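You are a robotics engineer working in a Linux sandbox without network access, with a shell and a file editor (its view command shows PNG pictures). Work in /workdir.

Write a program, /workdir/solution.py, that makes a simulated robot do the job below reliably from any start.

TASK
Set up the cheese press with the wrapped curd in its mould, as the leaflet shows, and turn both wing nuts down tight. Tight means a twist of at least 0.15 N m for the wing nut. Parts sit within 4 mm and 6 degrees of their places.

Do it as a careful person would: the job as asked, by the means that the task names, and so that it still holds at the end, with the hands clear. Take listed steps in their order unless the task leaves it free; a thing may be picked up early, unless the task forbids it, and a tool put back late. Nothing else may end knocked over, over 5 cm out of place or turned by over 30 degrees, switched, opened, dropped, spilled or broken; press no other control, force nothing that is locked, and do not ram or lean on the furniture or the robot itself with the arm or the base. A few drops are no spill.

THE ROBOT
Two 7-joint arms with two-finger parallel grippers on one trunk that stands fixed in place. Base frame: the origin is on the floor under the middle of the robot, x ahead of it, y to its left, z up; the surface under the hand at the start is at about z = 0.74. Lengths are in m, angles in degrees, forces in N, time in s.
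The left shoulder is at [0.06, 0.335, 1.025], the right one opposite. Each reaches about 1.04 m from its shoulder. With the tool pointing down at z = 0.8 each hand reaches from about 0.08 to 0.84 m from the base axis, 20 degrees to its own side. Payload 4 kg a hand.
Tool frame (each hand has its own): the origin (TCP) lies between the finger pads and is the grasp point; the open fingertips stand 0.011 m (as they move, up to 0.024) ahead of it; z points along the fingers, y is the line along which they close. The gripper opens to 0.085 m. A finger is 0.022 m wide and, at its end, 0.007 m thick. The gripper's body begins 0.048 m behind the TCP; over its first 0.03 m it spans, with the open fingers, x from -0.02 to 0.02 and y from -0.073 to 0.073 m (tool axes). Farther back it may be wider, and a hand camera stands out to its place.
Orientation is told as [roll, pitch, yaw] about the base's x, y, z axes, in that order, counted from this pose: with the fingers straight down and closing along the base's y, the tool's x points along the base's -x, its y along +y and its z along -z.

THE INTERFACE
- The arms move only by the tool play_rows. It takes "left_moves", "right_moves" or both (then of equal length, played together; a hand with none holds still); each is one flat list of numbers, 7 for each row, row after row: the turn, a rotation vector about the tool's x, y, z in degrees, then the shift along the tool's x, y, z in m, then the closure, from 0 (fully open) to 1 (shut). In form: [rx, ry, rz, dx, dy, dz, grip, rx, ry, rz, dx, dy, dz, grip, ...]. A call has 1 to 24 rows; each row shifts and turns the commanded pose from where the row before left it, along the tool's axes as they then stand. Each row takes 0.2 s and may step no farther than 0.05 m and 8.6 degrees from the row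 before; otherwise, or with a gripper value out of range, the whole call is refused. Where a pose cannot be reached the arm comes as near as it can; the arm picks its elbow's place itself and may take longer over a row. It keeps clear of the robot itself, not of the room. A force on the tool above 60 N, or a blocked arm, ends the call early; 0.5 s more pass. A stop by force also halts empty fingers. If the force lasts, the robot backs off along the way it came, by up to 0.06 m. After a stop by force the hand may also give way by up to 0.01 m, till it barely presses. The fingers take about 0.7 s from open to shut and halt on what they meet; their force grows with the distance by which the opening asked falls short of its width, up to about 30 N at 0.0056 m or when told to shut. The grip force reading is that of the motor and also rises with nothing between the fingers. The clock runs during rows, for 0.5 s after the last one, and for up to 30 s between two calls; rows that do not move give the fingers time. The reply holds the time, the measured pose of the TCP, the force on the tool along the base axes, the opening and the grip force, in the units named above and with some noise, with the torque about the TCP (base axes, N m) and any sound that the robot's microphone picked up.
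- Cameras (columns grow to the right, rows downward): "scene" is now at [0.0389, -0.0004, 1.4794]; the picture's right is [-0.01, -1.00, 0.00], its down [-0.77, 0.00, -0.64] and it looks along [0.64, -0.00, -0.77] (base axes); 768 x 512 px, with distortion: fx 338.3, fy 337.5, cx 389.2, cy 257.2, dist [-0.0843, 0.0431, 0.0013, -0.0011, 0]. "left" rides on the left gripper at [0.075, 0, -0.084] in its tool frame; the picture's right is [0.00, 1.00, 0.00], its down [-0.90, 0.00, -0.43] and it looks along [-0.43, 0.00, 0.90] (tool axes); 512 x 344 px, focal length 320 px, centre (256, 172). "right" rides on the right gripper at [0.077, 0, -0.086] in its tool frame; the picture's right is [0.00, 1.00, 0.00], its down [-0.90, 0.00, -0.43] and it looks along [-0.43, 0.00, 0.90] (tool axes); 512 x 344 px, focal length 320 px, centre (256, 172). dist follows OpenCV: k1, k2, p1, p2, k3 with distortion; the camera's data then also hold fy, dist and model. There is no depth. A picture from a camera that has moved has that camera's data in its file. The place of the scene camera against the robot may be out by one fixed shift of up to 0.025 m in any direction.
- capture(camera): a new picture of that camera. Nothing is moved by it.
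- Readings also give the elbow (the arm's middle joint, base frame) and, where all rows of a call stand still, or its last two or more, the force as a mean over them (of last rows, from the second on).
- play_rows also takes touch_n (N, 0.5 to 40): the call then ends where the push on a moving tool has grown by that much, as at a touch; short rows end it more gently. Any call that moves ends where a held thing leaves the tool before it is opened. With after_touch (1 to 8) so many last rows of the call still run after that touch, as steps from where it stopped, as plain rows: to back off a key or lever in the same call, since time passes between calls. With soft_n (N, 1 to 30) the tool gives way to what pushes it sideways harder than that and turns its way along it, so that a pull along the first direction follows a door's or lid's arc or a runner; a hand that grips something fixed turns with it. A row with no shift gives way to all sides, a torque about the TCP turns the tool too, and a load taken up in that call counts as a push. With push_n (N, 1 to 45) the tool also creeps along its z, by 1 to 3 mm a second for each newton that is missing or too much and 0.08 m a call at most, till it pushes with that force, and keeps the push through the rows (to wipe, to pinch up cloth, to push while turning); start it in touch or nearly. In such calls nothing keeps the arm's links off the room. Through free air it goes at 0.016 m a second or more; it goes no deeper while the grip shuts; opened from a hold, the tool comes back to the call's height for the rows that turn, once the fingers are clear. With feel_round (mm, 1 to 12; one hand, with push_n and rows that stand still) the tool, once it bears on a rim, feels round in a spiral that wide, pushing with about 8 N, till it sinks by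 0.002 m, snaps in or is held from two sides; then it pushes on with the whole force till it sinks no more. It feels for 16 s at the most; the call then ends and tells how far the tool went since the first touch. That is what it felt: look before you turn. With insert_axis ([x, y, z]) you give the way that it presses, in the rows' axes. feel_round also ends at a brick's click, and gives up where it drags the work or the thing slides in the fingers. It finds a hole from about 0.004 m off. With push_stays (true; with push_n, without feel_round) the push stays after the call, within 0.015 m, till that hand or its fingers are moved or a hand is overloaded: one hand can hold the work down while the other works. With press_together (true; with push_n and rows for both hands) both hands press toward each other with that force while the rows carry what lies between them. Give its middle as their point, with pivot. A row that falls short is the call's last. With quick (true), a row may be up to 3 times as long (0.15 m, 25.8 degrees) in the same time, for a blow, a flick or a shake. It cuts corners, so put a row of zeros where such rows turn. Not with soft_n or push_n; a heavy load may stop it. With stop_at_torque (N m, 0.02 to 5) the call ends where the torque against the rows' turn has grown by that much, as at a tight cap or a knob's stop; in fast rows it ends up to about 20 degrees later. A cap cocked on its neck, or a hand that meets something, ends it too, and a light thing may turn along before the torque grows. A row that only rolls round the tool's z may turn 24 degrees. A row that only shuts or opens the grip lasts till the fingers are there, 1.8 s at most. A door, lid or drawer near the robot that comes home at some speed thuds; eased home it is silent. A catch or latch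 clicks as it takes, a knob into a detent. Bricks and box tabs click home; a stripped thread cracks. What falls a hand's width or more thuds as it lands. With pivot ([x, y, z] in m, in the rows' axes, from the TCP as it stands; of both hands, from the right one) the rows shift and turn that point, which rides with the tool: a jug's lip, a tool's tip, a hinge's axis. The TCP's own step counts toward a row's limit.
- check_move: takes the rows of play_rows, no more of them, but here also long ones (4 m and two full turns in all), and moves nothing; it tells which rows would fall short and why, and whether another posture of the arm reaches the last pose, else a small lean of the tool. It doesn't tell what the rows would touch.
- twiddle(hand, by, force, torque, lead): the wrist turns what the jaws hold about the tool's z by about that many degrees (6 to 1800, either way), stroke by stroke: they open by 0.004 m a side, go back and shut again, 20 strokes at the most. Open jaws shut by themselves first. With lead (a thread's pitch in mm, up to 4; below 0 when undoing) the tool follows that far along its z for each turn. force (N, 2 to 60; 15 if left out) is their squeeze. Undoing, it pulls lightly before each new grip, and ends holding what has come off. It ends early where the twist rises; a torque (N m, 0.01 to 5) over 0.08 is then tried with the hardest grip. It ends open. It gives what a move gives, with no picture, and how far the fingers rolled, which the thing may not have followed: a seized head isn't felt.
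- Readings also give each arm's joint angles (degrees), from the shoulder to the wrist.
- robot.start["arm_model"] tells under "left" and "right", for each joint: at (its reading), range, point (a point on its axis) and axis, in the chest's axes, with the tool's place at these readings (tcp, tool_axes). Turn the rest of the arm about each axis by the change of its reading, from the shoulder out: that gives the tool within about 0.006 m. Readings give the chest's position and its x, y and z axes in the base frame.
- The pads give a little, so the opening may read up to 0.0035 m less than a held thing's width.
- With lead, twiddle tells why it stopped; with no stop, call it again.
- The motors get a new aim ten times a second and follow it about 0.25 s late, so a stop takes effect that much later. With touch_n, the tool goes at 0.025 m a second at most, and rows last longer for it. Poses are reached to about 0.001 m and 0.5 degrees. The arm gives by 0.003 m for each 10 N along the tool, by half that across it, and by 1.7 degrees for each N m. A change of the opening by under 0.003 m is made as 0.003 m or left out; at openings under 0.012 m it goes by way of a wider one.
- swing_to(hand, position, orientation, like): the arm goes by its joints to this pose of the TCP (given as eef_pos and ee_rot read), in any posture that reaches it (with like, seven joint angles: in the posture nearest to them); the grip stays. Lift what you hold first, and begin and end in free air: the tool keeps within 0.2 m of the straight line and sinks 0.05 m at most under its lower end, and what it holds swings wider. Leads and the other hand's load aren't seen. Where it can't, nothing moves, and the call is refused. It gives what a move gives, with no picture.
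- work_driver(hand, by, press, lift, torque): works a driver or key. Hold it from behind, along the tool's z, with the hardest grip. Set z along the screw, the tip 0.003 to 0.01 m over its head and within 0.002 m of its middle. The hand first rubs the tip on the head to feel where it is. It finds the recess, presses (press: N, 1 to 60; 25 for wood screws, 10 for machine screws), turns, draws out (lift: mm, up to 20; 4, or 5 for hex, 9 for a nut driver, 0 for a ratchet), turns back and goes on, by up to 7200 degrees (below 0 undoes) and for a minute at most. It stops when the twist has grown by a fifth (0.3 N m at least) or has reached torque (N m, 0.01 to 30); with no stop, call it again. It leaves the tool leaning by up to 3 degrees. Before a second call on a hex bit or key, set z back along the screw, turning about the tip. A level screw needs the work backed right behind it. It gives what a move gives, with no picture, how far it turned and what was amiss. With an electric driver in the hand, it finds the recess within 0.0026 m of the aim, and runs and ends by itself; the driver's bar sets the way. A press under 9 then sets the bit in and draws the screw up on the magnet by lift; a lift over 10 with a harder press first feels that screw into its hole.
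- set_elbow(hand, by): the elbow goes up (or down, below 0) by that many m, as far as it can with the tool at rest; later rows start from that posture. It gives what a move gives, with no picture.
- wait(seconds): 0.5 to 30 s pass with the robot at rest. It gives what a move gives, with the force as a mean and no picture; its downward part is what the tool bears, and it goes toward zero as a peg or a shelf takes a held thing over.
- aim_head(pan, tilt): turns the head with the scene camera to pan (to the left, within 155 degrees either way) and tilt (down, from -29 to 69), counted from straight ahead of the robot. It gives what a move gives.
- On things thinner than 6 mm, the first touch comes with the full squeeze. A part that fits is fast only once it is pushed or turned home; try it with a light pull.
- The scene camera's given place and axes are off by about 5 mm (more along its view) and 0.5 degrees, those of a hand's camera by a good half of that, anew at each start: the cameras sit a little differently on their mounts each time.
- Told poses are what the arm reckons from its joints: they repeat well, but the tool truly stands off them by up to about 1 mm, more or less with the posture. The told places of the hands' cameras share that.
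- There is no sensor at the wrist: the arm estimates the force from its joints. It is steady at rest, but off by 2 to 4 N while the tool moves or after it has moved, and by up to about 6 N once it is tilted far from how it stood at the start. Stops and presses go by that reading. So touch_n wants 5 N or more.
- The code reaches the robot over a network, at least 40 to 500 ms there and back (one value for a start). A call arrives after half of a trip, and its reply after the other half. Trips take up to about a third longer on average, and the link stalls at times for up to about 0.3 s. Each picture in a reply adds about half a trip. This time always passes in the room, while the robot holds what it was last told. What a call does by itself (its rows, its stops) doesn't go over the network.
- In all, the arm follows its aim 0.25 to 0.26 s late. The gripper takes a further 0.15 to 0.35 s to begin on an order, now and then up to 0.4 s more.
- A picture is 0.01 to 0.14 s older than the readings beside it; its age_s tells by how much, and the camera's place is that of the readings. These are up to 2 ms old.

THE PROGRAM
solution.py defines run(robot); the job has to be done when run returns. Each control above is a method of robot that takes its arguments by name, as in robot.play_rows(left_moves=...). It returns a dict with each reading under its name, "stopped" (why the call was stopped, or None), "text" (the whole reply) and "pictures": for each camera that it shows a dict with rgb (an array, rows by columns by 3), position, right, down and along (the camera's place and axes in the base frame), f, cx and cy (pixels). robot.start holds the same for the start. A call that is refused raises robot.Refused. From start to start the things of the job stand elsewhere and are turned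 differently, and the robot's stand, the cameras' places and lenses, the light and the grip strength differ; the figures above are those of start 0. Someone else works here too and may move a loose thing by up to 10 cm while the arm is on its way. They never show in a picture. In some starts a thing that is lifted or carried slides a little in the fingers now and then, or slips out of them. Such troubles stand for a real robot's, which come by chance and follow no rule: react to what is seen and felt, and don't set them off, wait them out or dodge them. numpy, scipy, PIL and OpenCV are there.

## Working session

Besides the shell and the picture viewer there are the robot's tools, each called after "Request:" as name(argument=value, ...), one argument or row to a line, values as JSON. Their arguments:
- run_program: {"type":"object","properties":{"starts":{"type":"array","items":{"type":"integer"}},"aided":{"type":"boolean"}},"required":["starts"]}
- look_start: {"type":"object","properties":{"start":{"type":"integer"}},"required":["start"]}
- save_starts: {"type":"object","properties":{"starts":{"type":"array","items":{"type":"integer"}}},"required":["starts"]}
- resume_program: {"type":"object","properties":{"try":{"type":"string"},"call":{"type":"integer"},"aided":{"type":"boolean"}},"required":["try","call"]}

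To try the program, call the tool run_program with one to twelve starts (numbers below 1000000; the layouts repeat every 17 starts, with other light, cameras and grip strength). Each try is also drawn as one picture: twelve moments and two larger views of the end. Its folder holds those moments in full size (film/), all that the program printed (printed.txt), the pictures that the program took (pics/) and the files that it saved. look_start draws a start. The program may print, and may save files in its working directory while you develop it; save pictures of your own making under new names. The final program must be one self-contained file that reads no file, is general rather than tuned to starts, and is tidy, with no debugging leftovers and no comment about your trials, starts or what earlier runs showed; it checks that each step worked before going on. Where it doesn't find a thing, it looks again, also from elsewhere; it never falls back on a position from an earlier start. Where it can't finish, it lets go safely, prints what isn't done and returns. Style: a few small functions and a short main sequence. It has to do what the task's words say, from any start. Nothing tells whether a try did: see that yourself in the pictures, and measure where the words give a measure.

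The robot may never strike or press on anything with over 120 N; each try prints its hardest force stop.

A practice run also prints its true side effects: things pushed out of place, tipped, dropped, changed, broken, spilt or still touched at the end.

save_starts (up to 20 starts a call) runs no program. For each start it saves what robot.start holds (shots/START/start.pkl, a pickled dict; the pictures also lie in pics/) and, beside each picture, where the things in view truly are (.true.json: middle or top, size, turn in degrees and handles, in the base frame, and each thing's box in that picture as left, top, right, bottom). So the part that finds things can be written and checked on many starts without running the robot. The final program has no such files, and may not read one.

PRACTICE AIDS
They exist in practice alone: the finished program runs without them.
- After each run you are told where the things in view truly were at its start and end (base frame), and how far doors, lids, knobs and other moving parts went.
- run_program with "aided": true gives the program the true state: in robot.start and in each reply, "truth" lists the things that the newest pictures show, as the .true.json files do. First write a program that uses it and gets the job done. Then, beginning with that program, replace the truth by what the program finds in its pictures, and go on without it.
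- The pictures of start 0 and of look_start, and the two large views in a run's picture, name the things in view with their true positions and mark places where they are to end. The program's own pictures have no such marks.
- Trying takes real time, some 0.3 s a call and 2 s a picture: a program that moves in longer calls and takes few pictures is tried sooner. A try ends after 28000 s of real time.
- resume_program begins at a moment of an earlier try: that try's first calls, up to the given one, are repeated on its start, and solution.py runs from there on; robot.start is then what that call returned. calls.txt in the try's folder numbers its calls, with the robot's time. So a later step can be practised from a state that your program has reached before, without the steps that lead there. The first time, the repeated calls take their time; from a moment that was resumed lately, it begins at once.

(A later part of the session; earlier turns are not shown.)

```bash
cd /workdir && grep -n "=====\|PRINT\|  press \|FINAL\|straddle" runs/029_start111/log.txt | cut -c1-210 | sed -n 1,400p | grep -v "press.*dish" | tail -120
```

```text
1:[0 0s p0] ===== look_round real 0 cpu 0
20:[81 76s p12] ===== place_base real 498 cpu 81
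36:[135 173s p21] ===== put_on dish real 577 cpu 84
56:[248 289s p36] ===== put_on mould real 693 cpu 93
78:[330 389s p51] ===== put_on curd real 787 cpu 100
96:[396 473s p62]   press 0.81 rel [-0.1 -0.4 30. ] mould [0.3313 0.0372 0.7711] tilt 0.1 yaw 44.3 ERR [0.2 0.3 1.1] foot 1.0 true tilt 0 yaw -133.0
98:[396 473s p62] ===== put_on follower real 867 cpu 108
102:[426 508s p66]   press 0.84 rel [ 0.1 -0.4 30. ] mould [0.33   0.0379 0.7708] tilt 0.3 yaw 44.2 ERR [-1.   0.8  0.8] foot 0.7 true tilt 0 yaw -133.0
103:[426 508s p66]   press 0.77 rel [ 0.7  0.9 36.2] curd [0.3287 0.0385 0.777 ] tilt 0.1 yaw 89.5 ERR [-0.3  0.5  1.3] foot 1.0 true tilt 0 yaw 117.0
113:[464 550s p71] PRINT Mishap: stopped in row 4 (left hand): the held thing left the tool; the commanded pose is now the measured one
127:[552 633s p87]   press 0.81 rel [ 0.1 -0.4 30. ] mould [0.3313 0.0375 0.7709] tilt 0.2 yaw 44.2 ERR [0.2 0.4 0.9] foot 0.8 true tilt 0 yaw -133.0
128:[552 633s p87]   press 0.73 rel [ 0.9  0.9 36.4] curd [0.33   0.0383 0.7773] tilt 0.0 yaw 89.6 ERR [1.  0.3 1.5] foot 1.2 true tilt 0 yaw 117.0
132:[582 666s p91]   press 0.84 rel [ 0.1 -0.5 30.1] mould [0.3302 0.0378 0.771 ] tilt 0.2 yaw 44.2 ERR [-0.9  0.7  1. ] foot 0.9 true tilt 0 yaw -133.0
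133:[582 666s p91]   press 0.78 rel [ 0.9  0.8 36.4] curd [0.3289 0.0386 0.7772] tilt 0.1 yaw 89.5 ERR [-0.1  0.6  1.5] foot 1.2 true tilt 0 yaw 117.0
151:[661 748s p102]   press 0.82 rel [ 0.1 -0.4 29.9] mould [0.3301 0.038  0.7707] tilt 0.3 yaw 44.2 ERR [-0.9  0.9  0.7] foot 0.6 true tilt 0 yaw -133.0
152:[661 748s p102]   press 0.11 rel [ 0.9  0.8 36.4] curd [0.329  0.0389 0.7772] tilt 0.1 yaw 89.6 ERR [-0.1  0.9  1.4] foot 1.1 true tilt 0 yaw 117.0
154:[661 748s p102] ===== put_on block real 1127 cpu 132
175:[742 839s p113]   press 0.75 rel [ 0.1 -0.2 30.1] mould [0.3297 0.0378 0.771 ] tilt 0.2 yaw 44.2 ERR [-1.3  0.6  1. ] foot 0.9 true tilt 0 yaw -133.0
176:[742 839s p113]   press 0.00 rel [ 0.9  0.8 36.4] curd [0.3287 0.0386 0.7773] tilt 0.1 yaw 89.6 ERR [-0.3  0.5  1.5] foot 1.3 true tilt 0 yaw 117.0
177:[742 839s p113]   press 0.68 rel [-0.2  0.6 75.8] follower [0.3289 0.0375 0.8167] tilt 0.1 yaw -30.4 ERR [-1.1  0.5  0.9] foot 0.7 true tilt 0 yaw 136.0
179:[742 839s p113] ===== put_on bar real 1232 cpu 143
183:[766 870s p117]   press 0.73 rel [ 0.  -0.3 30. ] mould [0.331  0.0372 0.7709] tilt 0.1 yaw 44.2 ERR [-0.   0.2  0.9] foot 0.8 true tilt 0 yaw -133.0
184:[766 870s p117]   press 0.00 rel [ 0.9  0.8 36.4] curd [0.33   0.0381 0.7772] tilt 0.1 yaw 89.6 ERR [1.  0.1 1.4] foot 1.2 true tilt 0 yaw 117.0
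185:[766 870s p117]   press 0.60 rel [-0.1  0.3 76. ] follower [0.3305 0.0371 0.8168] tilt 0.4 yaw -30.4 ERR [0.4 0.  0.9] foot 0.6 true tilt 0 yaw 136.0
186:[766 870s p117]   press 0.84 rel [-0.6  0.6 90.1] block [0.3301 0.0366 0.8309] tilt 0.1 yaw 15.3 ERR [ 0.1 -0.4  0.9] foot 0.9 true tilt 0 yaw 13.0
204:[829 947s p128]   press 0.69 rel [ 1.2 -0.3 31.6] mould [0.3313 0.0385 0.7729] tilt 3.2 yaw 44.2 ERR [0.6 0.2 0.8] foot 2.2 true tilt 4 yaw -133.0
205:[829 947s p128]   press 0.09 rel [ 0.9  0.8 36.4] curd [0.3302 0.0382 0.7776] tilt 0.1 yaw 89.6 ERR [ 1.1 -0.8  1.9] foot 1.6 true tilt 0 yaw 117.0
206:[829 947s p128]   press 0.46 rel [-0.1  0.3 76. ] follower [0.3307 0.0372 0.8172] tilt 0.4 yaw -30.4 ERR [ 0.6 -4.9  1.4] foot 1.1 true tilt 0 yaw 137.0
207:[829 947s p128]   press 0.35 rel [-0.6  0.6 90.1] block [0.3303 0.0367 0.8314] tilt 0.1 yaw 15.3 ERR [ 0.3 -6.3  1.4] foot 1.3 true tilt 0 yaw 18.0
209:[829 947s p128] ===== put_on nut real 1328 cpu 152
221:[859 990s p133] PRINT Mishap: stopped in row 6 (right hand): the held thing left the tool; the commanded pose is now the measured one
232:[945 1072s p149]   press 0.77 rel [ 1.1 -0.3 32.3] mould [0.3299 0.0387 0.7732] tilt 3.3 yaw 44.2 ERR [-0.8  0.4  1.1] foot 2.5 true tilt 4 yaw -133.0
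233:[945 1072s p149]   press 0.00 rel [ 0.9  0.8 36.4] curd [0.3288 0.0385 0.7773] tilt 0.1 yaw 89.6 ERR [-0.2 -0.5  1.5] foot 1.2 true tilt 0 yaw 117.0
234:[945 1072s p149]   press 0.37 rel [-0.1  0.3 76. ] follower [0.3293 0.0374 0.8169] tilt 0.4 yaw -30.4 ERR [-0.8 -4.6  1. ] foot 0.7 true tilt 0 yaw 137.0
235:[945 1072s p149]   press 0.75 rel [ 5.5  0.2 90.4] block [0.3293 0.0431 0.8313] tilt 0.4 yaw 15.3 ERR [-0.6 -0.1  1.3] foot 1.2 true tilt 0 yaw 18.0
236:[945 1072s p149]   press 0.87 rel [ -0.7   0.5 124.4] bar [0.329  0.0369 0.8653] tilt 0.0 yaw 90.0 ERR [-1.   0.9  1.3] foot 1.3 true tilt 0 yaw -90.0
243:[977 1113s p153]   press 0.67 rel [ 0.9 -0.5 32. ] mould [0.3316 0.0382 0.773 ] tilt 3.6 yaw 44.2 ERR [0.8 0.2 0.9] foot 2.1 true tilt 4 yaw -133.0
244:[977 1113s p153]   press 0.17 rel [ 0.9  0.8 36.4] curd [0.3303 0.0382 0.7773] tilt 0.1 yaw 89.6 ERR [ 1.3 -0.8  1.6] foot 1.3 true tilt 0 yaw 117.0
245:[977 1113s p153]   press 0.47 rel [-0.1  0.3 76. ] follower [0.3308 0.0372 0.8169] tilt 0.4 yaw -30.4 ERR [ 0.7 -4.9  1.1] foot 0.8 true tilt 0 yaw 137.0
246:[977 1113s p153]   press 0.73 rel [ 5.7  0.3 90.3] block [0.3308 0.043  0.8313] tilt 0.5 yaw 15.3 ERR [ 0.8 -0.1  1.3] foot 1.1 true tilt 0 yaw 18.0
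247:[977 1113s p153]   press 0.80 rel [ -1.    0.6 124. ] bar [0.3305 0.0363 0.865 ] tilt 0.3 yaw 90.1 ERR [0.4 0.3 1. ] foot 0.8 true tilt 0 yaw -90.0
281:[1081 1253s p169]   press 0.70 rel [ 0.9 -0.4 32.7] mould [0.3315 0.0383 0.7733] tilt 3.6 yaw 44.2 ERR [0.7 0.2 1.2] foot 2.4 true tilt 4 yaw -133.0
282:[1081 1253s p169]   press 0.15 rel [ 0.9  0.8 36.4] curd [0.3303 0.0383 0.7769] tilt 0.1 yaw 89.6 ERR [ 1.3 -0.7  1.2] foot 0.9 true tilt 0 yaw 117.0
283:[1081 1253s p169]   press 0.43 rel [-0.1  0.3 76. ] follower [0.3308 0.0372 0.8165] tilt 0.4 yaw -30.4 ERR [ 0.7 -4.8  0.7] foot 0.4 true tilt 0 yaw 137.0
284:[1081 1253s p169]   press 0.71 rel [ 5.7  0.3 91. ] block [0.3308 0.043  0.8316] tilt 0.6 yaw 15.3 ERR [ 0.7 -0.1  1.6] foot 1.4 true tilt 0 yaw 18.0
285:[1081 1253s p169]   press 0.78 rel [ -1.2   0.7 124.7] bar [0.3304 0.0362 0.8653] tilt 0.4 yaw 90.1 ERR [0.3 0.2 1.3] foot 1.0 true tilt 0 yaw -90.0
287:[1081 1253s p169] ===== put_on nut real 1615 cpu 179
313:[1152 1354s p179] PRINT Mishap: stopped in row 12 (right hand): the held thing left the tool; the commanded pose is now the measured one
323:[1245 1440s p195]   press 0.77 rel [ 1.1 -0.4 32.4] mould [0.3301 0.0388 0.7733] tilt 3.2 yaw 44.1 ERR [-0.6  0.5  1.2] foot 2.6 true tilt 4 yaw -133.0
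324:[1245 1440s p195]   press 0.07 rel [ 0.9  0.8 36.4] curd [0.3289 0.0386 0.7772] tilt 0.1 yaw 89.5 ERR [-0.1 -0.4  1.5] foot 1.2 true tilt 0 yaw 117.0
325:[1245 1440s p195]   press 0.37 rel [-0.1  0.3 76. ] follower [0.3295 0.0375 0.8168] tilt 0.4 yaw -30.5 ERR [-0.7 -4.5  1. ] foot 0.7 true tilt 0 yaw 137.0
326:[1245 1440s p195]   press 0.76 rel [ 5.7  0.2 90.7] block [0.3296 0.0434 0.8316] tilt 0.4 yaw 15.2 ERR [-0.4  0.3  1.6] foot 1.5 true tilt 0 yaw 18.0
327:[1245 1440s p195]   press 0.84 rel [ -0.7   0.5 124.3] bar [0.3292 0.0369 0.8652] tilt 0.1 yaw 90.0 ERR [-0.8  0.9  1.2] foot 1.1 true tilt 0 yaw -90.0
328:[1245 1440s p195]   press 0.77 rel [-77.8   0.1 149.7] nut [ 0.3291 -0.0401  0.8906] tilt 0.4 yaw -15.2 ERR [-0.9  0.8  0.8] foot 1.6 true tilt 0 yaw 165.0
379:[1409 1634s p216]   press 0.76 rel [ 1.2 -0.4 32.6] mould [0.3303 0.039  0.7726] tilt 3.2 yaw 44.3 ERR [-0.2  0.7  0.5] foot 1.9 true tilt 3 yaw -133.0
380:[1409 1634s p216]   press 0.05 rel [ 0.9  0.8 36.4] curd [0.3291 0.0387 0.7763] tilt 0.1 yaw 89.7 ERR [ 0.1 -0.3  0.6] foot 0.3 true tilt 0 yaw 117.0
381:[1409 1634s p216]   press 0.32 rel [-0.1  0.3 76. ] follower [0.3297 0.0377 0.8159] tilt 0.4 yaw -30.3 ERR [-0.5 -4.4  0.1] foot -0.2 true tilt 0 yaw 137.0
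382:[1409 1634s p216]   press 0.76 rel [ 5.8  0.3 90.7] block [0.3296 0.0436 0.8307] tilt 0.4 yaw 15.4 ERR [-0.3  0.5  0.7] foot 0.6 true tilt 0 yaw 18.0
383:[1409 1634s p216]   press 0.84 rel [ -0.7   0.5 124.3] bar [0.3294 0.0371 0.8643] tilt 0.0 yaw 90.0 ERR [-0.6  0.1  0.3] foot 0.3 true tilt 0 yaw -90.0
384:[1409 1634s p216]   press 0.78 rel [-77.6   0.1 150. ] nut [ 0.3296 -0.0398  0.89  ] tilt 0.3 yaw -15.0 ERR [-0.3  0.1  0.2] foot 0.9 true tilt 0 yaw 165.0
386:[1409 1634s p216] ===== run_down nut real 1974 cpu 220
393:[1439 1675s p220]   press 0.68 rel [ 0.8 -0.5 32.4] mould [0.3314 0.0385 0.7732] tilt 3.6 yaw 44.4 ERR [0.8 0.5 1.1] foot 2.3 true tilt 3 yaw -133.0
394:[1439 1675s p220]   press 0.09 rel [ 0.9  0.8 36.4] curd [0.3301 0.0387 0.7771] tilt 0.1 yaw 89.8 ERR [ 1.1 -0.3  1.4] foot 1.1 true tilt 0 yaw 117.0
395:[1439 1675s p220]   press 0.45 rel [-0.1  0.3 76. ] follower [0.3307 0.0376 0.8167] tilt 0.4 yaw -30.2 ERR [ 0.5 -4.4  0.9] foot 0.6 true tilt 0 yaw 137.0
396:[1439 1675s p220]   press 0.74 rel [ 5.6  0.3 90.8] block [0.3306 0.0434 0.8315] tilt 0.4 yaw 15.5 ERR [0.5 0.3 1.5] foot 1.4 true tilt 0 yaw 18.0
397:[1439 1675s p220]   press 0.75 rel [ -1.2   0.7 124.4] bar [0.3302 0.0366 0.8652] tilt 0.3 yaw 90.1 ERR [ 0.1 -0.4  1.2] foot 1.1 true tilt 0 yaw -90.0
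398:[1439 1675s p220]   press 0.72 rel [-77.8   0.5 149.7] nut [ 0.3302 -0.04    0.8904] tilt 0.1 yaw -14.8 ERR [ 0.2 -0.   0.6] foot 1.4 true tilt 0 yaw 165.0
399:[1439 1675s p220]   press 0.68 rel [ 77.6   0.3 149.9] nut [0.3308 0.1153 0.8906] tilt 0.4 yaw -103.7 ERR [-0.2 -0.6  0.8] foot 1.6 true tilt 0 yaw -104.0
403:[1449 1693s p221] straddle gap 7.77 wound 74 nut [ 0.3305 -0.0403  0.8905] tilt 0.0 yaw 164.6 ERR [ 0.5 -0.3  0.7] foot 1.5 true tilt 0 yaw 165.0 base [0.33, 0.038, 0.822] -90.0 bar tilt 0
454:[1530 1872s p222] straddle gap 0.86 wound -65 nut [ 0.3313 -0.0414  0.8836] tilt 0.0 yaw 146.8 ERR [ 0.3 -0.4  0.8] foot 1.6 true tilt 0 yaw -33.0 base [0.331, 0.037, 0.822] -90.0 bar tilt 0
455:[1530 1872s p222] ===== run_down nut real 2268 cpu 226
459:[1539 1884s p223] straddle gap 7.73 wound 3 nut [0.3312 0.1147 0.8905] tilt 0.0 yaw -104.0 ERR [ 0.2 -0.3  0.7] foot 1.5 true tilt 0 yaw -104.0 base [0.331, 0.037, 0.822] -90.0 bar tilt 0
506:[1614 2058s p224] straddle gap 1.18 wound 75 nut [0.3324 0.1144 0.8839] tilt 0.0 yaw 171.8 ERR [0.4 0.4 1.1] foot 0.9 true tilt 0 yaw 172.0 base [0.331, 0.036, 0.822] -90.0 bar tilt 0
507:[1614 2058s p224] ===== tighten nut real 2506 cpu 228
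511:[1624 2072s p225] straddle gap 0.95 wound -69 nut [ 0.3314 -0.0416  0.8837] tilt 0.0 yaw 146.1 ERR [0.4 0.4 0.9] foot 1.7 true tilt 0 yaw -33.0 base [0.331, 0.036, 0.822] -90.0 bar tilt 0
586:[1747 2196s p260]   press 0.69 rel [ 0.8 -0.9 31.9] mould [0.3332 0.0371 0.7727] tilt 3.2 yaw 44.4 ERR [ 0.7 -0.2  1.6] foot 2.1 true tilt 3 yaw -132.0
587:[1747 2196s p260]   press 0.08 rel [ 0.9  0.8 36.4] curd [0.3315 0.0372 0.7772] tilt 0.1 yaw 89.8 ERR [ 0.5 -0.8  1.4] foot 1.1 true tilt 0 yaw 118.0
588:[1747 2196s p260]   press 0.44 rel [-0.1  0.3 76. ] follower [0.3321 0.0361 0.8168] tilt 0.4 yaw -30.2 ERR [-0.1 -4.9  0.9] foot 0.6 true tilt 0 yaw 138.0
589:[1747 2196s p260]   press 0.71 rel [ 5.4 -0.2 90.4] block [0.3326 0.0417 0.8312] tilt 0.6 yaw 15.5 ERR [ 0.4 -0.4  1.2] foot 1.0 true tilt 0 yaw 18.0
590:[1747 2196s p260]   press 0.79 rel [ -1.1   0.1 124.3] bar [0.3322 0.0352 0.8651] tilt 0.9 yaw 90.6 ERR [0.1 0.1 1.1] foot 0.8 true tilt 1 yaw -89.0
591:[1747 2196s p260]   press 0.40 rel [-78.    0.  141.4] nut [ 0.3322 -0.0417  0.8822] tilt 0.0 yaw 67.0 ERR [1.2 0.3 1.4] foot 1.2 true tilt 0 yaw -87.0
592:[1747 2196s p260]   press 0.68 rel [ 77.9   0.1 143.1] nut [0.3324 0.1142 0.8839] tilt 0.5 yaw 178.8 ERR [0.3 0.1 1.1] foot 0.8 true tilt 0 yaw -180.0
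593:[1747 2196s p260] ===== tighten nut real 2769 cpu 242
597:[1757 2214s p261] straddle gap 1.34 wound 66 nut [0.3324 0.1143 0.8841] tilt 0.0 yaw -179.7 ERR [0.4 0.3 1.3] foot 1.1 true tilt 0 yaw -180.0 base [0.332, 0.036, 0.822] -90.0 bar tilt 1
631:[1814 2275s p275]   press 0.68 rel [ 0.7 -0.7 31.9] mould [0.3332 0.0368 0.773 ] tilt 3.2 yaw 44.3 ERR [ 0.7 -0.4  2. ] foot 2.3 true tilt 3 yaw -132.0
632:[1814 2275s p275]   press 0.11 rel [ 0.9  0.8 36.4] curd [0.3316 0.037  0.7775] tilt 0.1 yaw 89.7 ERR [ 0.6 -1.   1.7] foot 1.5 true tilt 0 yaw 117.0
633:[1814 2275s p275]   press 0.44 rel [-0.1  0.3 76. ] follower [0.3322 0.0359 0.8171] tilt 0.4 yaw -30.3 ERR [ 0.  -5.1  1.2] foot 0.9 true tilt 0 yaw 137.0
634:[1814 2275s p275]   press 0.73 rel [ 5.4 -0.5 90.3] block [0.333  0.0415 0.8315] tilt 0.6 yaw 15.4 ERR [ 0.8 -0.6  1.5] foot 1.2 true tilt 0 yaw 17.0
635:[1814 2275s p275]   press 0.78 rel [ -1.2   0.  124.1] bar [0.3324 0.0349 0.8652] tilt 0.6 yaw 89.2 ERR [ 0.3 -0.2  1.2] foot 1.2 true tilt 1 yaw -91.0
636:[1814 2275s p275]   press 0.35 rel [-78.    0.  141.4] nut [ 0.3321 -0.0419  0.8826] tilt 0.0 yaw 66.9 ERR [1.1 0.1 0.8] foot 1.6 true tilt 0 yaw -75.0
637:[1814 2275s p275]   press 0.38 rel [ 78.   0. 143.] nut [0.3327 0.1141 0.8842] tilt 0.0 yaw 96.6 ERR [0.7 0.1 1.4] foot 1.2 true tilt 0 yaw 121.0
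644:[1818 2285s p275] PRINT Not done: the block is not in its place
645:[1818 2285s p275] FINAL dish [ 0.1 -1.  27. ] mould [ 0.7 -0.7 31.9] curd [ 0.9  0.8 36.4] follower [-0.1  0.3 76. ] block [ 5.4 -0.5 90.3] bar [ -1.2   0.  124.1] nut [-78.    0.  141.4] nut [ 78.   0. 143
```

View /workdir/runs/029_start111/film.png

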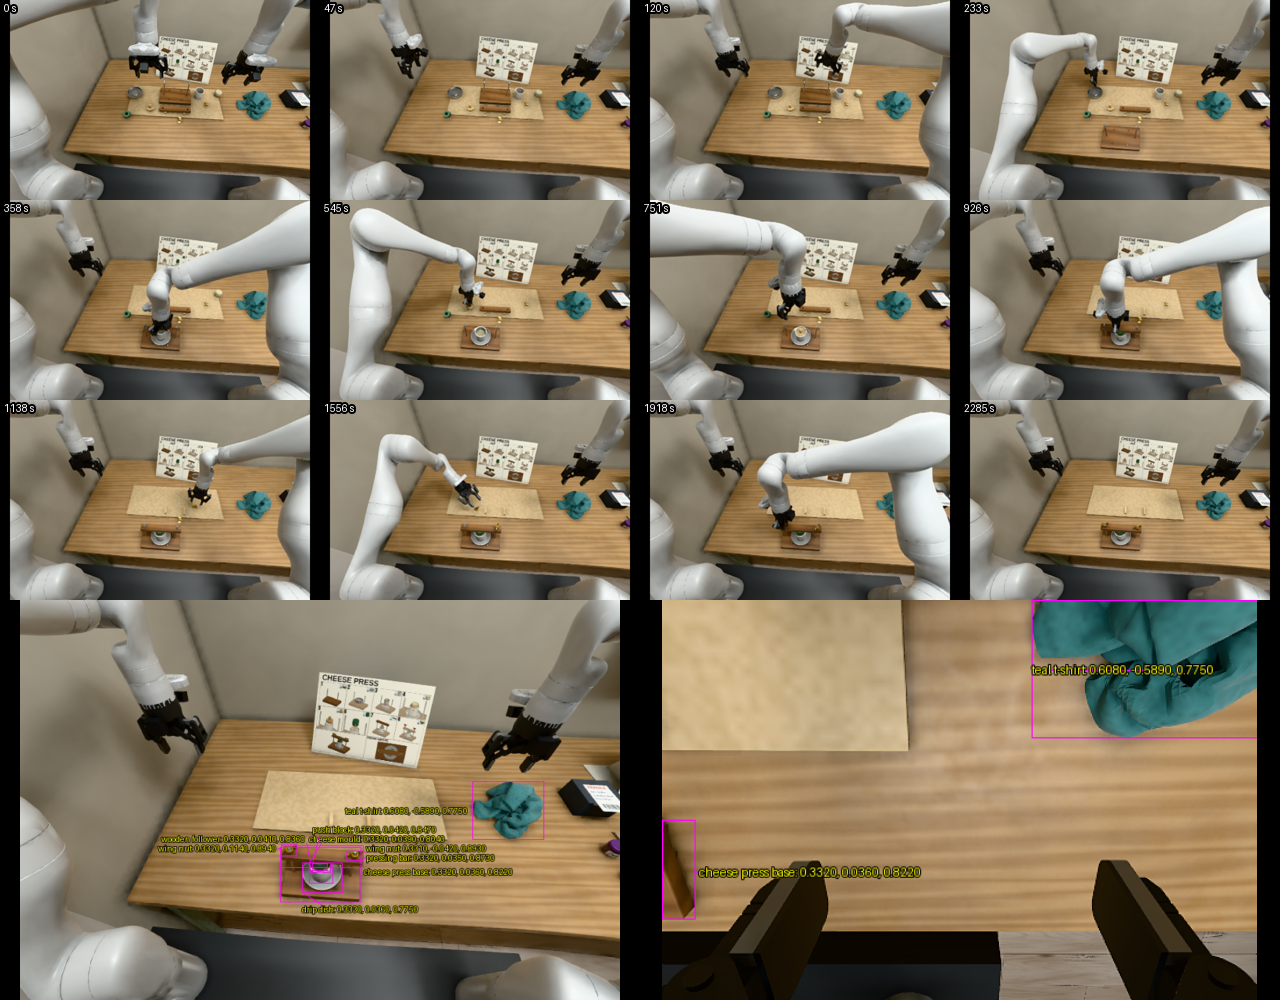

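```bash
cd /workdir && sed -n 186,209p runs/029_start111/log.txt | cut -c1-260; sed -n '780,812p' runs/029_start111/calls.txt | cut -c1-260; cat dev/lib.py | head -80
```

```text
[766 870s p117]   press 0.84 rel [-0.6  0.6 90.1] block [0.3301 0.0366 0.8309] tilt 0.1 yaw 15.3 ERR [ 0.1 -0.4  0.9] foot 0.9 true tilt 0 yaw 13.0
[779 889s p120] search 0.88 n14 0s bar [ 0.5205 -0.0399  0.7604] tilt 0.0 yaw 90.0 ERR [0.5 0.1 1.4] foot 1.4 true tilt 0 yaw -90.0
[779 889s p120] plan bar 0s right grip 0 | [ 0.5205 -0.0229  0.786 ] lean 0 q [ 13.  56. -40.  81.  39.  57.  28.] | [0.3309 0.0542 0.8904] lean 0 q [ 30.  37. -40.  94.  27.  59.  11.]
[780 891s p120] jaw 0.0520 width 0.0524 gf 0.1
[784 896s p121]   fit 0.85 n1 v1 bar [ 0.52   -0.0403  0.7604] tilt 0.0 yaw 90.0 ERR [ 0.  -0.3  1.4] foot 1.4 true tilt 0 yaw -90.0
[788 902s p121] lower ends 0.1 above; z 0.7861 F [-1.6  0.  -0.3] q [  9.  60. -50.  81.  48.  62.  23.]
[789 903s p121] jaw 0.0450 width 0.0452 gf 0.0
[790 904s p121] jaw 0.0000 width 0.0320 gf 36.9
[794 908s p122]   hold 0.78 bar [ 0.5207 -0.0405  0.7749] tilt 0.1 yaw 90.0 ERR [0.7 0.5 0.9] foot 0.7 true tilt 0 yaw -90.0 [-17.4   0.2  25.8] [179.6  -0.2  -0.3] w 0.032 gf 37.1
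[801 915s p123]   hold 0.73 bar [0.3309 0.0372 0.9191] tilt 0.5 yaw 89.7 ERR [-0.2  0.2  1.1] foot 1.7 true tilt 0 yaw -90.0 [-17.6   0.1  25.8] [179.6  -0.   -0.3] w 0.032 gf 36.8
[801 915s p123]   fit 0.76 n6 v1 base [0.3306 0.0373 0.7408] tilt 0.0 yaw 89.6 ERR [0.6 0.3 1. ] foot 0.8 true tilt 0 yaw -90.0
[806 919s p124]   hold 0.69 bar [0.3305 0.0385 0.9104] tilt 0.1 yaw 89.6 ERR [ 0.5 -0.5  1.4] foot 1.2 true tilt 0 yaw -90.0 [-17.4   0.2  25.9] [179.6  -0.1  -0.2] w 0.032 gf 36.7
[806 919s p124]   fit 0.75 n6 v1 base [0.3307 0.0374 0.7408] tilt 0.0 yaw 89.6 ERR [0.7 0.4 1. ] foot 0.8 true tilt 0 yaw -90.0
[810 926s p124] lower ends 2.4 above; z 0.8910 F [-1.7  1.   2.1] q [ 23.  44. -55.  93.  38.  65.   2.]
[811 927s p124] jaw 0.0450 width 0.0452 gf 0.0
[829 947s p128]   fit 0.61 n6 v4 base [0.3308 0.0374 0.7409] tilt 0.0 yaw 89.7 ERR [0.8 0.4 1.1] foot 0.9 true tilt 0 yaw -90.0
[829 947s p128]   fit 0.71 n1 v4 base [0.3309 0.0373 0.7413] tilt 0.0 yaw 89.7 ERR [0.9 0.3 1.5] foot 1.3 true tilt 0 yaw -90.0 lens right [-1.4  1.1  2.5] [-0.07  0.19  0.08]
[829 947s p128]   press 0.70 rel [-0.2 -0.7 26.9] dish [0.3317 0.0371 0.7681] tilt 0.3 yaw 0.1 ERR [0.7 0.1 2.1] foot 1.9 true tilt 0 yaw 127.0
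[829 947s p128]   press 0.69 rel [ 1.2 -0.3 31.6] mould [0.3313 0.0385 0.7729] tilt 3.2 yaw 44.2 ERR [0.6 0.2 0.8] foot 2.2 true tilt 4 yaw -133.0
[829 947s p128]   press 0.09 rel [ 0.9  0.8 36.4] curd [0.3302 0.0382 0.7776] tilt 0.1 yaw 89.6 ERR [ 1.1 -0.8  1.9] foot 1.6 true tilt 0 yaw 117.0
[829 947s p128]   press 0.46 rel [-0.1  0.3 76. ] follower [0.3307 0.0372 0.8172] tilt 0.4 yaw -30.4 ERR [ 0.6 -4.9  1.4] foot 1.1 true tilt 0 yaw 137.0
[829 947s p128]   press 0.35 rel [-0.6  0.6 90.1] block [0.3303 0.0367 0.8314] tilt 0.1 yaw 15.3 ERR [ 0.3 -6.3  1.4] foot 1.3 true tilt 0 yaw 18.0
[829 947s p128] seated True [ -0.9   0.8 124.1] bar [0.3301 0.0364 0.8654] tilt 0.0 yaw 90.1 ERR [0.1 0.4 1.4] foot 1.4 true tilt 0 yaw -90.0
[829 947s p128] ===== put_on nut real 1328 cpu 152
780 891.3 s play_rows
781 891.5 s check_move
782 895.1 s play_rows
783 896.2 s wait
784 896.3 s capture
785 897.3 s play_rows
786 898.1 s play_rows
787 898.9 s play_rows
788 901.7 s play_rows
789 902.7 s play_rows
790 903.9 s play_rows
791 905.0 s wait
792 906.4 s play_rows
793 907.5 s wait
794 907.6 s capture
795 909.6 s check_move
796 911.2 s play_rows
797 911.4 s check_move
798 913.4 s play_rows
799 914.2 s play_rows
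800 915.3 s wait
801 915.4 s capture
802 916.5 s play_rows
803 917.3 s play_rows
804 918.1 s play_rows
805 919.2 s wait
806 919.3 s capture
807 920.4 s play_rows
808 921.2 s play_rows
809 922.0 s play_rows
810 926.0 s play_rows
811 927.2 s play_rows
812 928.4 s play_rows
import json, pickle, sys, time, glob, os, types
SRC = ''.join(open(f).read() for f in sorted(glob.glob('/workdir/src/[a-h]_*.py')))
exec(compile(SRC, 'src', 'exec'))
np.set_printoptions(precision=4, suppress=True, linewidth=200)
def fake(name='right'): return types.SimpleNamespace(name=name, lens=np.eye(4), wood=np.zeros(2), T=np.eye(4), width=0.085, mount=None)
def cam_in_tool(x=0.077, z=-0.086):
    s = np.radians(25.5); return pose([x, 0, z], np.transpose([[0, 1, 0], [-np.cos(s), 0, -np.sin(s)], [-np.sin(s), 0, np.cos(s)]]))
def mkview(pic, arm, T=None, w=0.085):
    told = pose(pic['position'], np.transpose([pic[k] for k in ('right', 'down', 'along')]))
    arm.T = told @ inverse(pickle.load(open('/workdir/data/mount0.pkl','rb'))[arm.name]) if T is None else T; arm.width = w
    arm.mount = apply(inverse(arm.T), pic['position']); v = View(pic, arm); v.rgb = pic['rgb']; return v
def loadview(path, arm, w=0.085):
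    d = json.load(open(path + '.json')); d['rgb'] = cv2.imread(path + '.png')[:, :, ::-1].copy()
    v = mkview(d, arm, w=w); v.name = os.path.basename(path); return v
def overlay(v, bodies, others=(), crop=None, sc=3, size=None):
    im = cv2.resize(v.rgb[:, :, ::-1], None, fx=sc, fy=sc, interpolation=cv2.INTER_CUBIC)
    for b in bodies:
        offs = np.arange(-4, 5, dtype=np.float32) / 2
        P, _, m = v.edge_marks(b, [o for o in [*others, *bodies] if o is not b], offs)
        s = (m * np.exp(-0.5 * (offs / 1.2) ** 2)).max(1) if len(m) else []
        for p, k in zip(v.project(P), s): cv2.circle(im, tuple(int(x) for x in np.rint(((p + 0.5) * sc - 0.5) * 4)), 4, (255, 255, 0) if k > 0.4 else (0, 0, 255), -1, cv2.LINE_AA, 2)
    if crop is not None:
        c = v.project(crop.centre); r = size or 1.15 * crop.radius * v.f / length(v.T[:3, 3] - crop.centre)
        M = np.float32([[1, 0, (r - c[0]) * sc], [0, 1, (r - c[1]) * sc]]); im = cv2.warpAffine(im, M, (int(2 * r * sc),) * 2)
    return im
def sheet(ims, cols, cell=None, out='/workdir/pics/m.png', labels=None):
    if cell: ims = [cv2.resize(i, (cell, int(cell * i.shape[0] / i.shape[1])), interpolation=cv2.INTER_AREA) for i in ims]
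    for i, l in zip(ims, labels or []): cv2.putText(i, l, (3, 14), 0, 0.45, (255, 255, 255), 1)
    while len(ims) % cols: ims.append(np.zeros_like(ims[0]))
    cv2.imwrite(out, np.vstack([np.hstack(ims[i:i + cols]) for i in range(0, len(ims), cols)]))
def survey_data(i):
    D = pickle.load(open(f'/workdir/data/survey_{i}.pkl', 'rb')); arms = {n: fake(n) for n in ('left', 'right')}
    views = [mkview(e['pic'], arms[e['arm']], pose(e['p'], e['R']), e['w']) for e in D['log']]
    T = []
    for e in D['log']:
        for t in e['truth']:
            if not any(t['name'] == u['name'] and length(np.subtract(t['centre'], u['centre'])) < 0.005 for u in T): T.append(t)
    for t in T: t['kind'] = t['name'].split()[-1]
    return arms, views, T, D['start']
class Group:
    def __init__(s, bodies): s.bodies = bodies; s.T = np.eye(4); s.centre = np.mean([b.centre for b in bodies], 0); s.radius = 0.1
    def edges(s, eye):
        E = [b.edges(eye) for b in s.bodies]; return np.vstack([e[0] for e in E]), np.vstack([e[1] for e in E])
    def hides(s, p, eye, skin): return np.any([b.hides(p, eye, skin) for b in s.bodies], 0)
def true_body(t, step=3):
    return Body(SOLIDS[t['kind']], step, pose([*t['centre'][:2], t['foot_top_z'][0]]) @ turn(t['yaw'] * Z))
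def nopads(views):
    for v in views: v.pads.edges = lambda eye: (np.zeros((1,3)), np.array([X]))
def survey_cal(i, which=None):
    arms, views, T, s = survey_data(i); LL = pickle.load(open('/workdir/data/lenses.pkl', 'rb'))
    for n, a in arms.items(): a.lens = LL[(i, n, which) if which else (i, n)]
    return arms, views, T, s
def nut_pose(t, roll=0):
    return pose(t['centre']) @ turn(t['yaw'] * Z) @ turn(t['tilt'] * X) @ turn(roll * Z) @ pose([0, 0, -0.0115])
def with_pics(start): return {'pictures': {n: dict(position=np.add(start[n + '_eef_pos'], [-0.076, 0, 0.085])) for n in ('left', 'right')}, **start}
class Run:
    """Pictures and states of a try."""
    def __init__(s, name):
        s.dir = f'/workdir/runs/{name}'; s.D = pickle.load(open(s.dir + '/dev.pkl', 'rb')); s.P = s.D['pics']
        s.files = [f for f in sorted(glob.glob(s.dir + '/pics/*.png'), key=lambda f: int(os.path.basename(f).split('_')[0])) if not os.path.basename(f).startswith('000')]
    def bench(s, k):
        b = Bench(types.SimpleNamespace(start=with_pics(s.D['start']), Refused=KeyError)); S = s.P[k - 1]['state']
        for p, T in zip(b.scene, S['poses']): p.T = T if p is not b.scene[1] else p.T
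        for sd, a in b.arms.items(): a.mount = S.get('mount', {}).get(sd, np.array([0.076, 0, -0.085]))
        b.arms[1].wall = S.get('wall', 0.54)
        for p, o in zip(b.parts, S['offsets']): p.offset = o
        for sd, a in b.arms.items(): a.lens, a.opening, a.wood = S['lens'][sd], S['opening'][sd], S.get('wood', {}).get(sd, a.wood)
        b.press, b.arm = [b.parts[i] for i in S['press']], b.arms[S['side']]; b.arm.T = s.P[k - 1]['T']; b.arm.width = s.P[k - 1]['width']
        return b
    def view(s, k, b):
        e = s.P[k - 1]; arm = b.arms[1 if e['arm'] == 'left' else -1]; keep = arm.T, arm.width; arm.T, arm.width = e['T'], e['width']
        d = json.load(open(s.files[k - 1][:-4] + '.json')); d['rgb'] = cv2.imread(s.files[k - 1])[:, :, ::-1].copy()
        arm.mount = apply(inverse(arm.T), e['told'][:3, 3]); v = View(d, arm); v.rgb = d['rgb']; v.truth = e['truth']; v.tool = e['T']; arm.T, arm.width = keep
        assert length(v.told[:3, 3] - e['told'][:3, 3]) < 1e-3
        return v
    def truth(s, k, part):
        return min([t for t in s.P[k - 1]['truth'] if t['name'].split()[-1] == part.kind], key=lambda t: length(part.centre - t['centre']))
from scipy.spatial import cKDTree
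OFFS = np.arange(-8, 9, dtype=np.float32) / 2
def measure(view, body, others=(), width=1.0):
```

```bash
cd /workdir && for s in 105 107 108; do echo "--- $s"; grep -n -B8 -A1 "did not come up" runs/029_start$s/log.txt | cut -c1-250; done; echo --- 102; grep -n -B22 -A3 "the curd is not in its place" runs/029_start102/log.txt | cut -c1-230; grep -n -B12 -A3 "missed the curd" runs/029_start102/log.txt | cut -c1-230
```

```text
--- 105
76-[320 383s p50] search 0.50 n14 0s curd [ 0.6708 -0.3011  0.7512] tilt 0.0 yaw -0.0 ERR [-0.2 -0.1  2.4] foot 2.2 true tilt 0 yaw 43.0
77-[320 383s p50] plan curd 2s right grip 0 | [ 0.6708 -0.3011  0.7961] lean 0 q [-15.  61. -40.  66.  38.  66. 125.] | [0.3145 0.0226 0.8636] lean 0 q [ 28.  36. -40. 103.  29.  51. -27.]
78-[321 387s p50] jaw 0.0720 width 0.0720 gf 0.0
79-[326 394s p51]   fit 0.57 n1 v1 curd [ 0.6699 -0.3008  0.7512] tilt 0.0 yaw -0.0 ERR [-1.1  0.2  2.4] foot 2.2 true tilt 0 yaw 43.0
80-[328 398s p51] lower ends -0.4 above; z 0.7957 F [-2.2 -0.6 -0.7] q [-14.  60. -38.  66.  36.  65. 126.]
81-[329 399s p51] jaw 0.0500 width 0.0500 gf 0.1
82-[330 400s p51] jaw 0.0433 width 0.0392 gf 12.8
83-[332 403s p51]     play_rows stopped in row 4 (right hand): the held thing left the tool
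84:[332 403s p51] PRINT Mishap: the curd did not come up
85-[335 408s p51] lower ends 0.5 above; z 0.7862 F [0.8 0.4 0.7] q [  4.  58. -36.  74.  35.  59. 105.]
--- 107
103-[464 655s p72] search 0.72 n14 0s follower [0.5818 0.1248 0.7503] tilt 0.0 yaw 52.0 ERR [-0.2 -0.2  1.5] foot 1.3 true tilt 0 yaw -69.0
104-[464 655s p72] plan follower 2s left grip 0 | [0.5818 0.1248 0.7988] lean 0 q [  1.  56. -40.  79.  38.  59. -40.] | [0.3463 0.0279 0.8654] lean 0 q [ 19.  34. -40. 107.  28.  50.  33.]
105-[465 659s p72] jaw 0.0400 width 0.0403 gf 0.1
106-[469 663s p73]   fit 0.73 n1 v1 follower [0.582  0.1249 0.7503] tilt 0.0 yaw 52.0 ERR [-0.  -0.   1.5] foot 1.3 true tilt 0 yaw -69.0
107-[472 668s p73] lower ends 0.5 above; z 0.7993 F [ 2.6  1.6 -0.6] q [ 18.  49.  -5.  80.   5.  52. -17.]
108-[473 670s p73] jaw 0.0240 width 0.0244 gf 0.1
109-[474 672s p73] jaw 0.0000 width 0.0159 gf 37.7
110-[476 675s p73]     play_rows stopped in row 4 (left hand): the held thing left the tool
111:[476 675s p73] PRINT Mishap: the follower did not come up
112-[477 676s p73] jaw 0.0240 width 0.0241 gf 0.1
--- 108
120-[533 645s p89] search 0.74 n14 0s follower [0.4856 0.3125 0.7504] tilt 0.0 yaw -0.0 ERR [-0.4  0.5  1.5] foot 1.4 true tilt 0 yaw 163.0
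121-[533 645s p89] plan follower 1s left grip 0 | [0.4856 0.3125 0.7988] lean 0 q [-24.  43. -40. 108.  40.  43.  21.] | [0.3318 0.024  0.865 ] lean 0 q [ 21.  33. -40. 108.  28.  49. 100.]
122-[534 649s p89] jaw 0.0400 width 0.0405 gf 0.0
123-[541 655s p90]   fit 0.73 n1 v1 follower [0.4856 0.3128 0.7504] tilt 0.0 yaw -0.0 ERR [-0.4  0.8  1.5] foot 1.4 true tilt 0 yaw 163.0
124-[547 662s p90] lower ends 0.7 above; z 0.7995 F [-1.  -2.2 -0.3] q [ -8.  37. -14. 109.  15.  36.  44.]
125-[548 664s p90] jaw 0.0240 width 0.0244 gf 0.1
126-[549 665s p90] jaw 0.0000 width 0.0156 gf 44.1
127-[551 668s p90]     play_rows stopped in row 4 (left hand): the held thing left the tool
128:[551 668s p90] PRINT Mishap: the follower did not come up
129-[552 669s p90] jaw 0.0240 width 0.0240 gf 0.0
--- 102
77-[338 424s p57] search 0.52 n14 0s curd [ 0.4948 -0.3106  0.7508] tilt 0.0 yaw -0.0 ERR [-0.2  1.4  2. ] foot 1.8 true tilt 0 yaw -176.0
78-[338 424s p57] plan curd 2s right grip 0 | [ 0.4948 -0.3106  0.7957] lean 0 q [-24.  45. -40. 106.  40.  44.  -9.] | [0.3347 0.0262 0.863 ] lean 0 q [ 26.  38. -40. 100.  30.  53. 102.]
79-[339 428s p57] jaw 0.0720 width 0.0719 gf 0.1
80-[343 431s p58]   fit 0.60 n1 v1 curd [ 0.4954 -0.3104  0.7508] tilt 0.0 yaw -0.0 ERR [0.4 1.6 2. ] foot 1.8 true tilt 0 yaw -176.0
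81-[347 436s p58] lower ends -0.4 above; z 0.7953 F [1.7 0.3 0.6] q [ -8.  38. -15. 107.  16.  36.  13.]
82-[348 438s p58] jaw 0.0500 width 0.0499 gf 0.2
83-[349 439s p58]     play_rows stopped in row 1 (right hand): the held thing left the tool
84-[350 440s p58] jaw 0.0433 width 0.0443 gf 1.5
85-[352 442s p58] jaw 0.0500 width 0.0499 gf 0.1
86-[353 444s p58] jaw 0.0425 width 0.0428 gf 2.7
87-[357 447s p59]   hold 0.57 curd [ 0.4873 -0.3137  0.7564] tilt 5.0 yaw -0.1 ERR [-6.1 -2.2 -6.5] foot -8.4 true tilt 0 yaw -176.0 [-7.7 -0.3 53.3] [173.5  46.6   8.1] w 0.0428 gf 2.7
88-[365 459s p60]   hold 0.48 curd [0.3412 0.0254 0.841 ] tilt 0.9 yaw 150.6 ERR [ 5.9  0.5 -6.7] foot -7.3 true tilt 0 yaw -25.0 [-6.5 -0.2 53.9] [-173.7  -46.7   -1.5] w 0.0428 gf 2.2
89-[365 459s p60]   fit 0.67 n3 v1 base [0.3334 0.0263 0.7401] tilt 0.0 yaw -89.3 ERR [-0.6  0.3  0.3] foot 0.1 true tilt 0 yaw 91.0
90-[370 463s p61]   hold 0.48 curd [0.3345 0.0265 0.842 ] tilt 0.5 yaw 150.6 ERR [ 5.7  0.5 -6.7] foot -6.1 true tilt 1 yaw -25.0 [-6.5 -0.2 53.8] [-173.6  -46.6   -1.1] w 0.0428 gf 2.7
91-[370 463s p61]   fit 0.69 n3 v1 base [0.3335 0.0265 0.7401] tilt 0.0 yaw -89.2 ERR [-0.5  0.5  0.3] foot 0.1 true tilt 0 yaw 91.0
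92-[374 468s p61]     play_rows stopped in row 9 (right hand): the held thing left the tool
93-[374 468s p61] lower ends 0.9 above; z 0.8709 F [ 1.4 -2.   4.1] q [ 20.  42. -53. 100.  38.  58.  94.]
94-[375 469s p61] jaw 0.0560 width 0.0564 gf 0.1
95-[395 493s p65]   fit 0.68 n3 v4 base [0.3333 0.0266 0.7398] tilt 0.0 yaw -89.1 ERR [-0.7  0.6 -0. ] foot -0.2 true tilt 0 yaw 91.0
96-[395 493s p65]   fit 0.75 n1 v4 base [0.3334 0.0265 0.7402] tilt 0.0 yaw -89.2 ERR [-0.6  0.5  0.4] foot 0.2 true tilt 0 yaw 91.0 lens right [ 1.3  3.1 -5.7] [0.1  0.31 0.18]
97-[395 493s p65]   press 0.71 rel [ 0.3  0.6 26.7] dish [0.334  0.0262 0.7669] tilt 0.4 yaw -149.0 ERR [-0.9  0.3  0.9] foot 0.5 true tilt 0 yaw 124.0
98-[395 493s p65]   press 0.61 rel [ 0.2  1.  30.7] mould [0.3345 0.0264 0.7709] tilt 0.4 yaw 121.2 ERR [-0.7  0.3  0.9] foot 0.7 true tilt 0 yaw 33.0
99:[395 493s p65] PRINT Mishap: the curd is not in its place
100-[422 518s p71]   fit 0.80 n0 v6  lens right [ 1.3  2.8 -5.6] [-0.02  0.31  0.22]
101-[449 540s p77]   fit 0.83 n0 v6  lens left [-1.6 -3.4 -5.7] [-0.05  0.17 -0.18]
102-[453 546s p77] search 0.51 n0 1s board [ 0.6016 -0.0186  0.7373] tilt 0.0 yaw -86.8 ERR [-1.4  1.4 -2.2] foot -2.7 true tilt 0 yaw -87.0
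119-[520 654s p88] search 0.57 n14 14s curd [0.3268 0.0262 0.8245] tilt 28.6 yaw -66.1 ERR [-1.5 -0.1  1.3] foot 6.6 true tilt 29 yaw -29.0
120-[520 654s p88] seated False [ 0.3 -6.7 84.5] curd [0.3268 0.0262 0.8245] tilt 28.6 yaw -66.1 ERR [-1.5 -0.1  1.3] foot 6.6 true tilt 29 yaw -29.0
121-[520 654s p88] plan curd 12s right grip 0 | [0.3512 0.0254 0.8692] lean 29 q [ 18.  53. -40.  77.   9.  77. -57.] | [0.3342 0.0264 0.869 ] lean 0 q [ 26.  37. -40. 100.  29.  54. -92.]
122-[521 681s p88] jaw 0.0720 width 0.0725 gf 0.0
123-[527 689s p89]   fit 0.58 n1 v1 curd [0.3279 0.027  0.8245] tilt 28.6 yaw -66.1 ERR [-0.4  0.7  1.3] foot 6.6 true tilt 29 yaw -29.0
124-[531 695s p89] lower ends -0.1 above; z 0.8691 F [ 0.9 -2.3  4.6] q [ 26.  49. -24.  77.  -3.  77. -47.]
125-[532 696s p89] jaw 0.0500 width 0.0505 gf 0.0
126-[533 697s p89] jaw 0.0433 width 0.0440 gf 2.0
127-[535 700s p89] jaw 0.0500 width 0.0496 gf 0.1
128-[536 701s p89] jaw 0.0425 width 0.0428 gf 0.1
129-[538 703s p89] jaw 0.0500 width 0.0496 gf 0.0
130-[539 704s p89] jaw 0.0417 width 0.0418 gf 0.0
131:[540 706s p89] PRINT Mishap: the fingers missed the curd
132-[541 707s p89] jaw 0.0560 width 0.0555 gf 0.1
133-[570 731s p95]   fit 0.80 n0 v6  lens right [ 1.2  2.8 -5.6] [-0.01  0.34  0.19]
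134-[600 755s p101]   fit 0.82 n0 v6  lens left [-1.6 -3.3 -5.7] [-0.02  0.16 -0.15]
```

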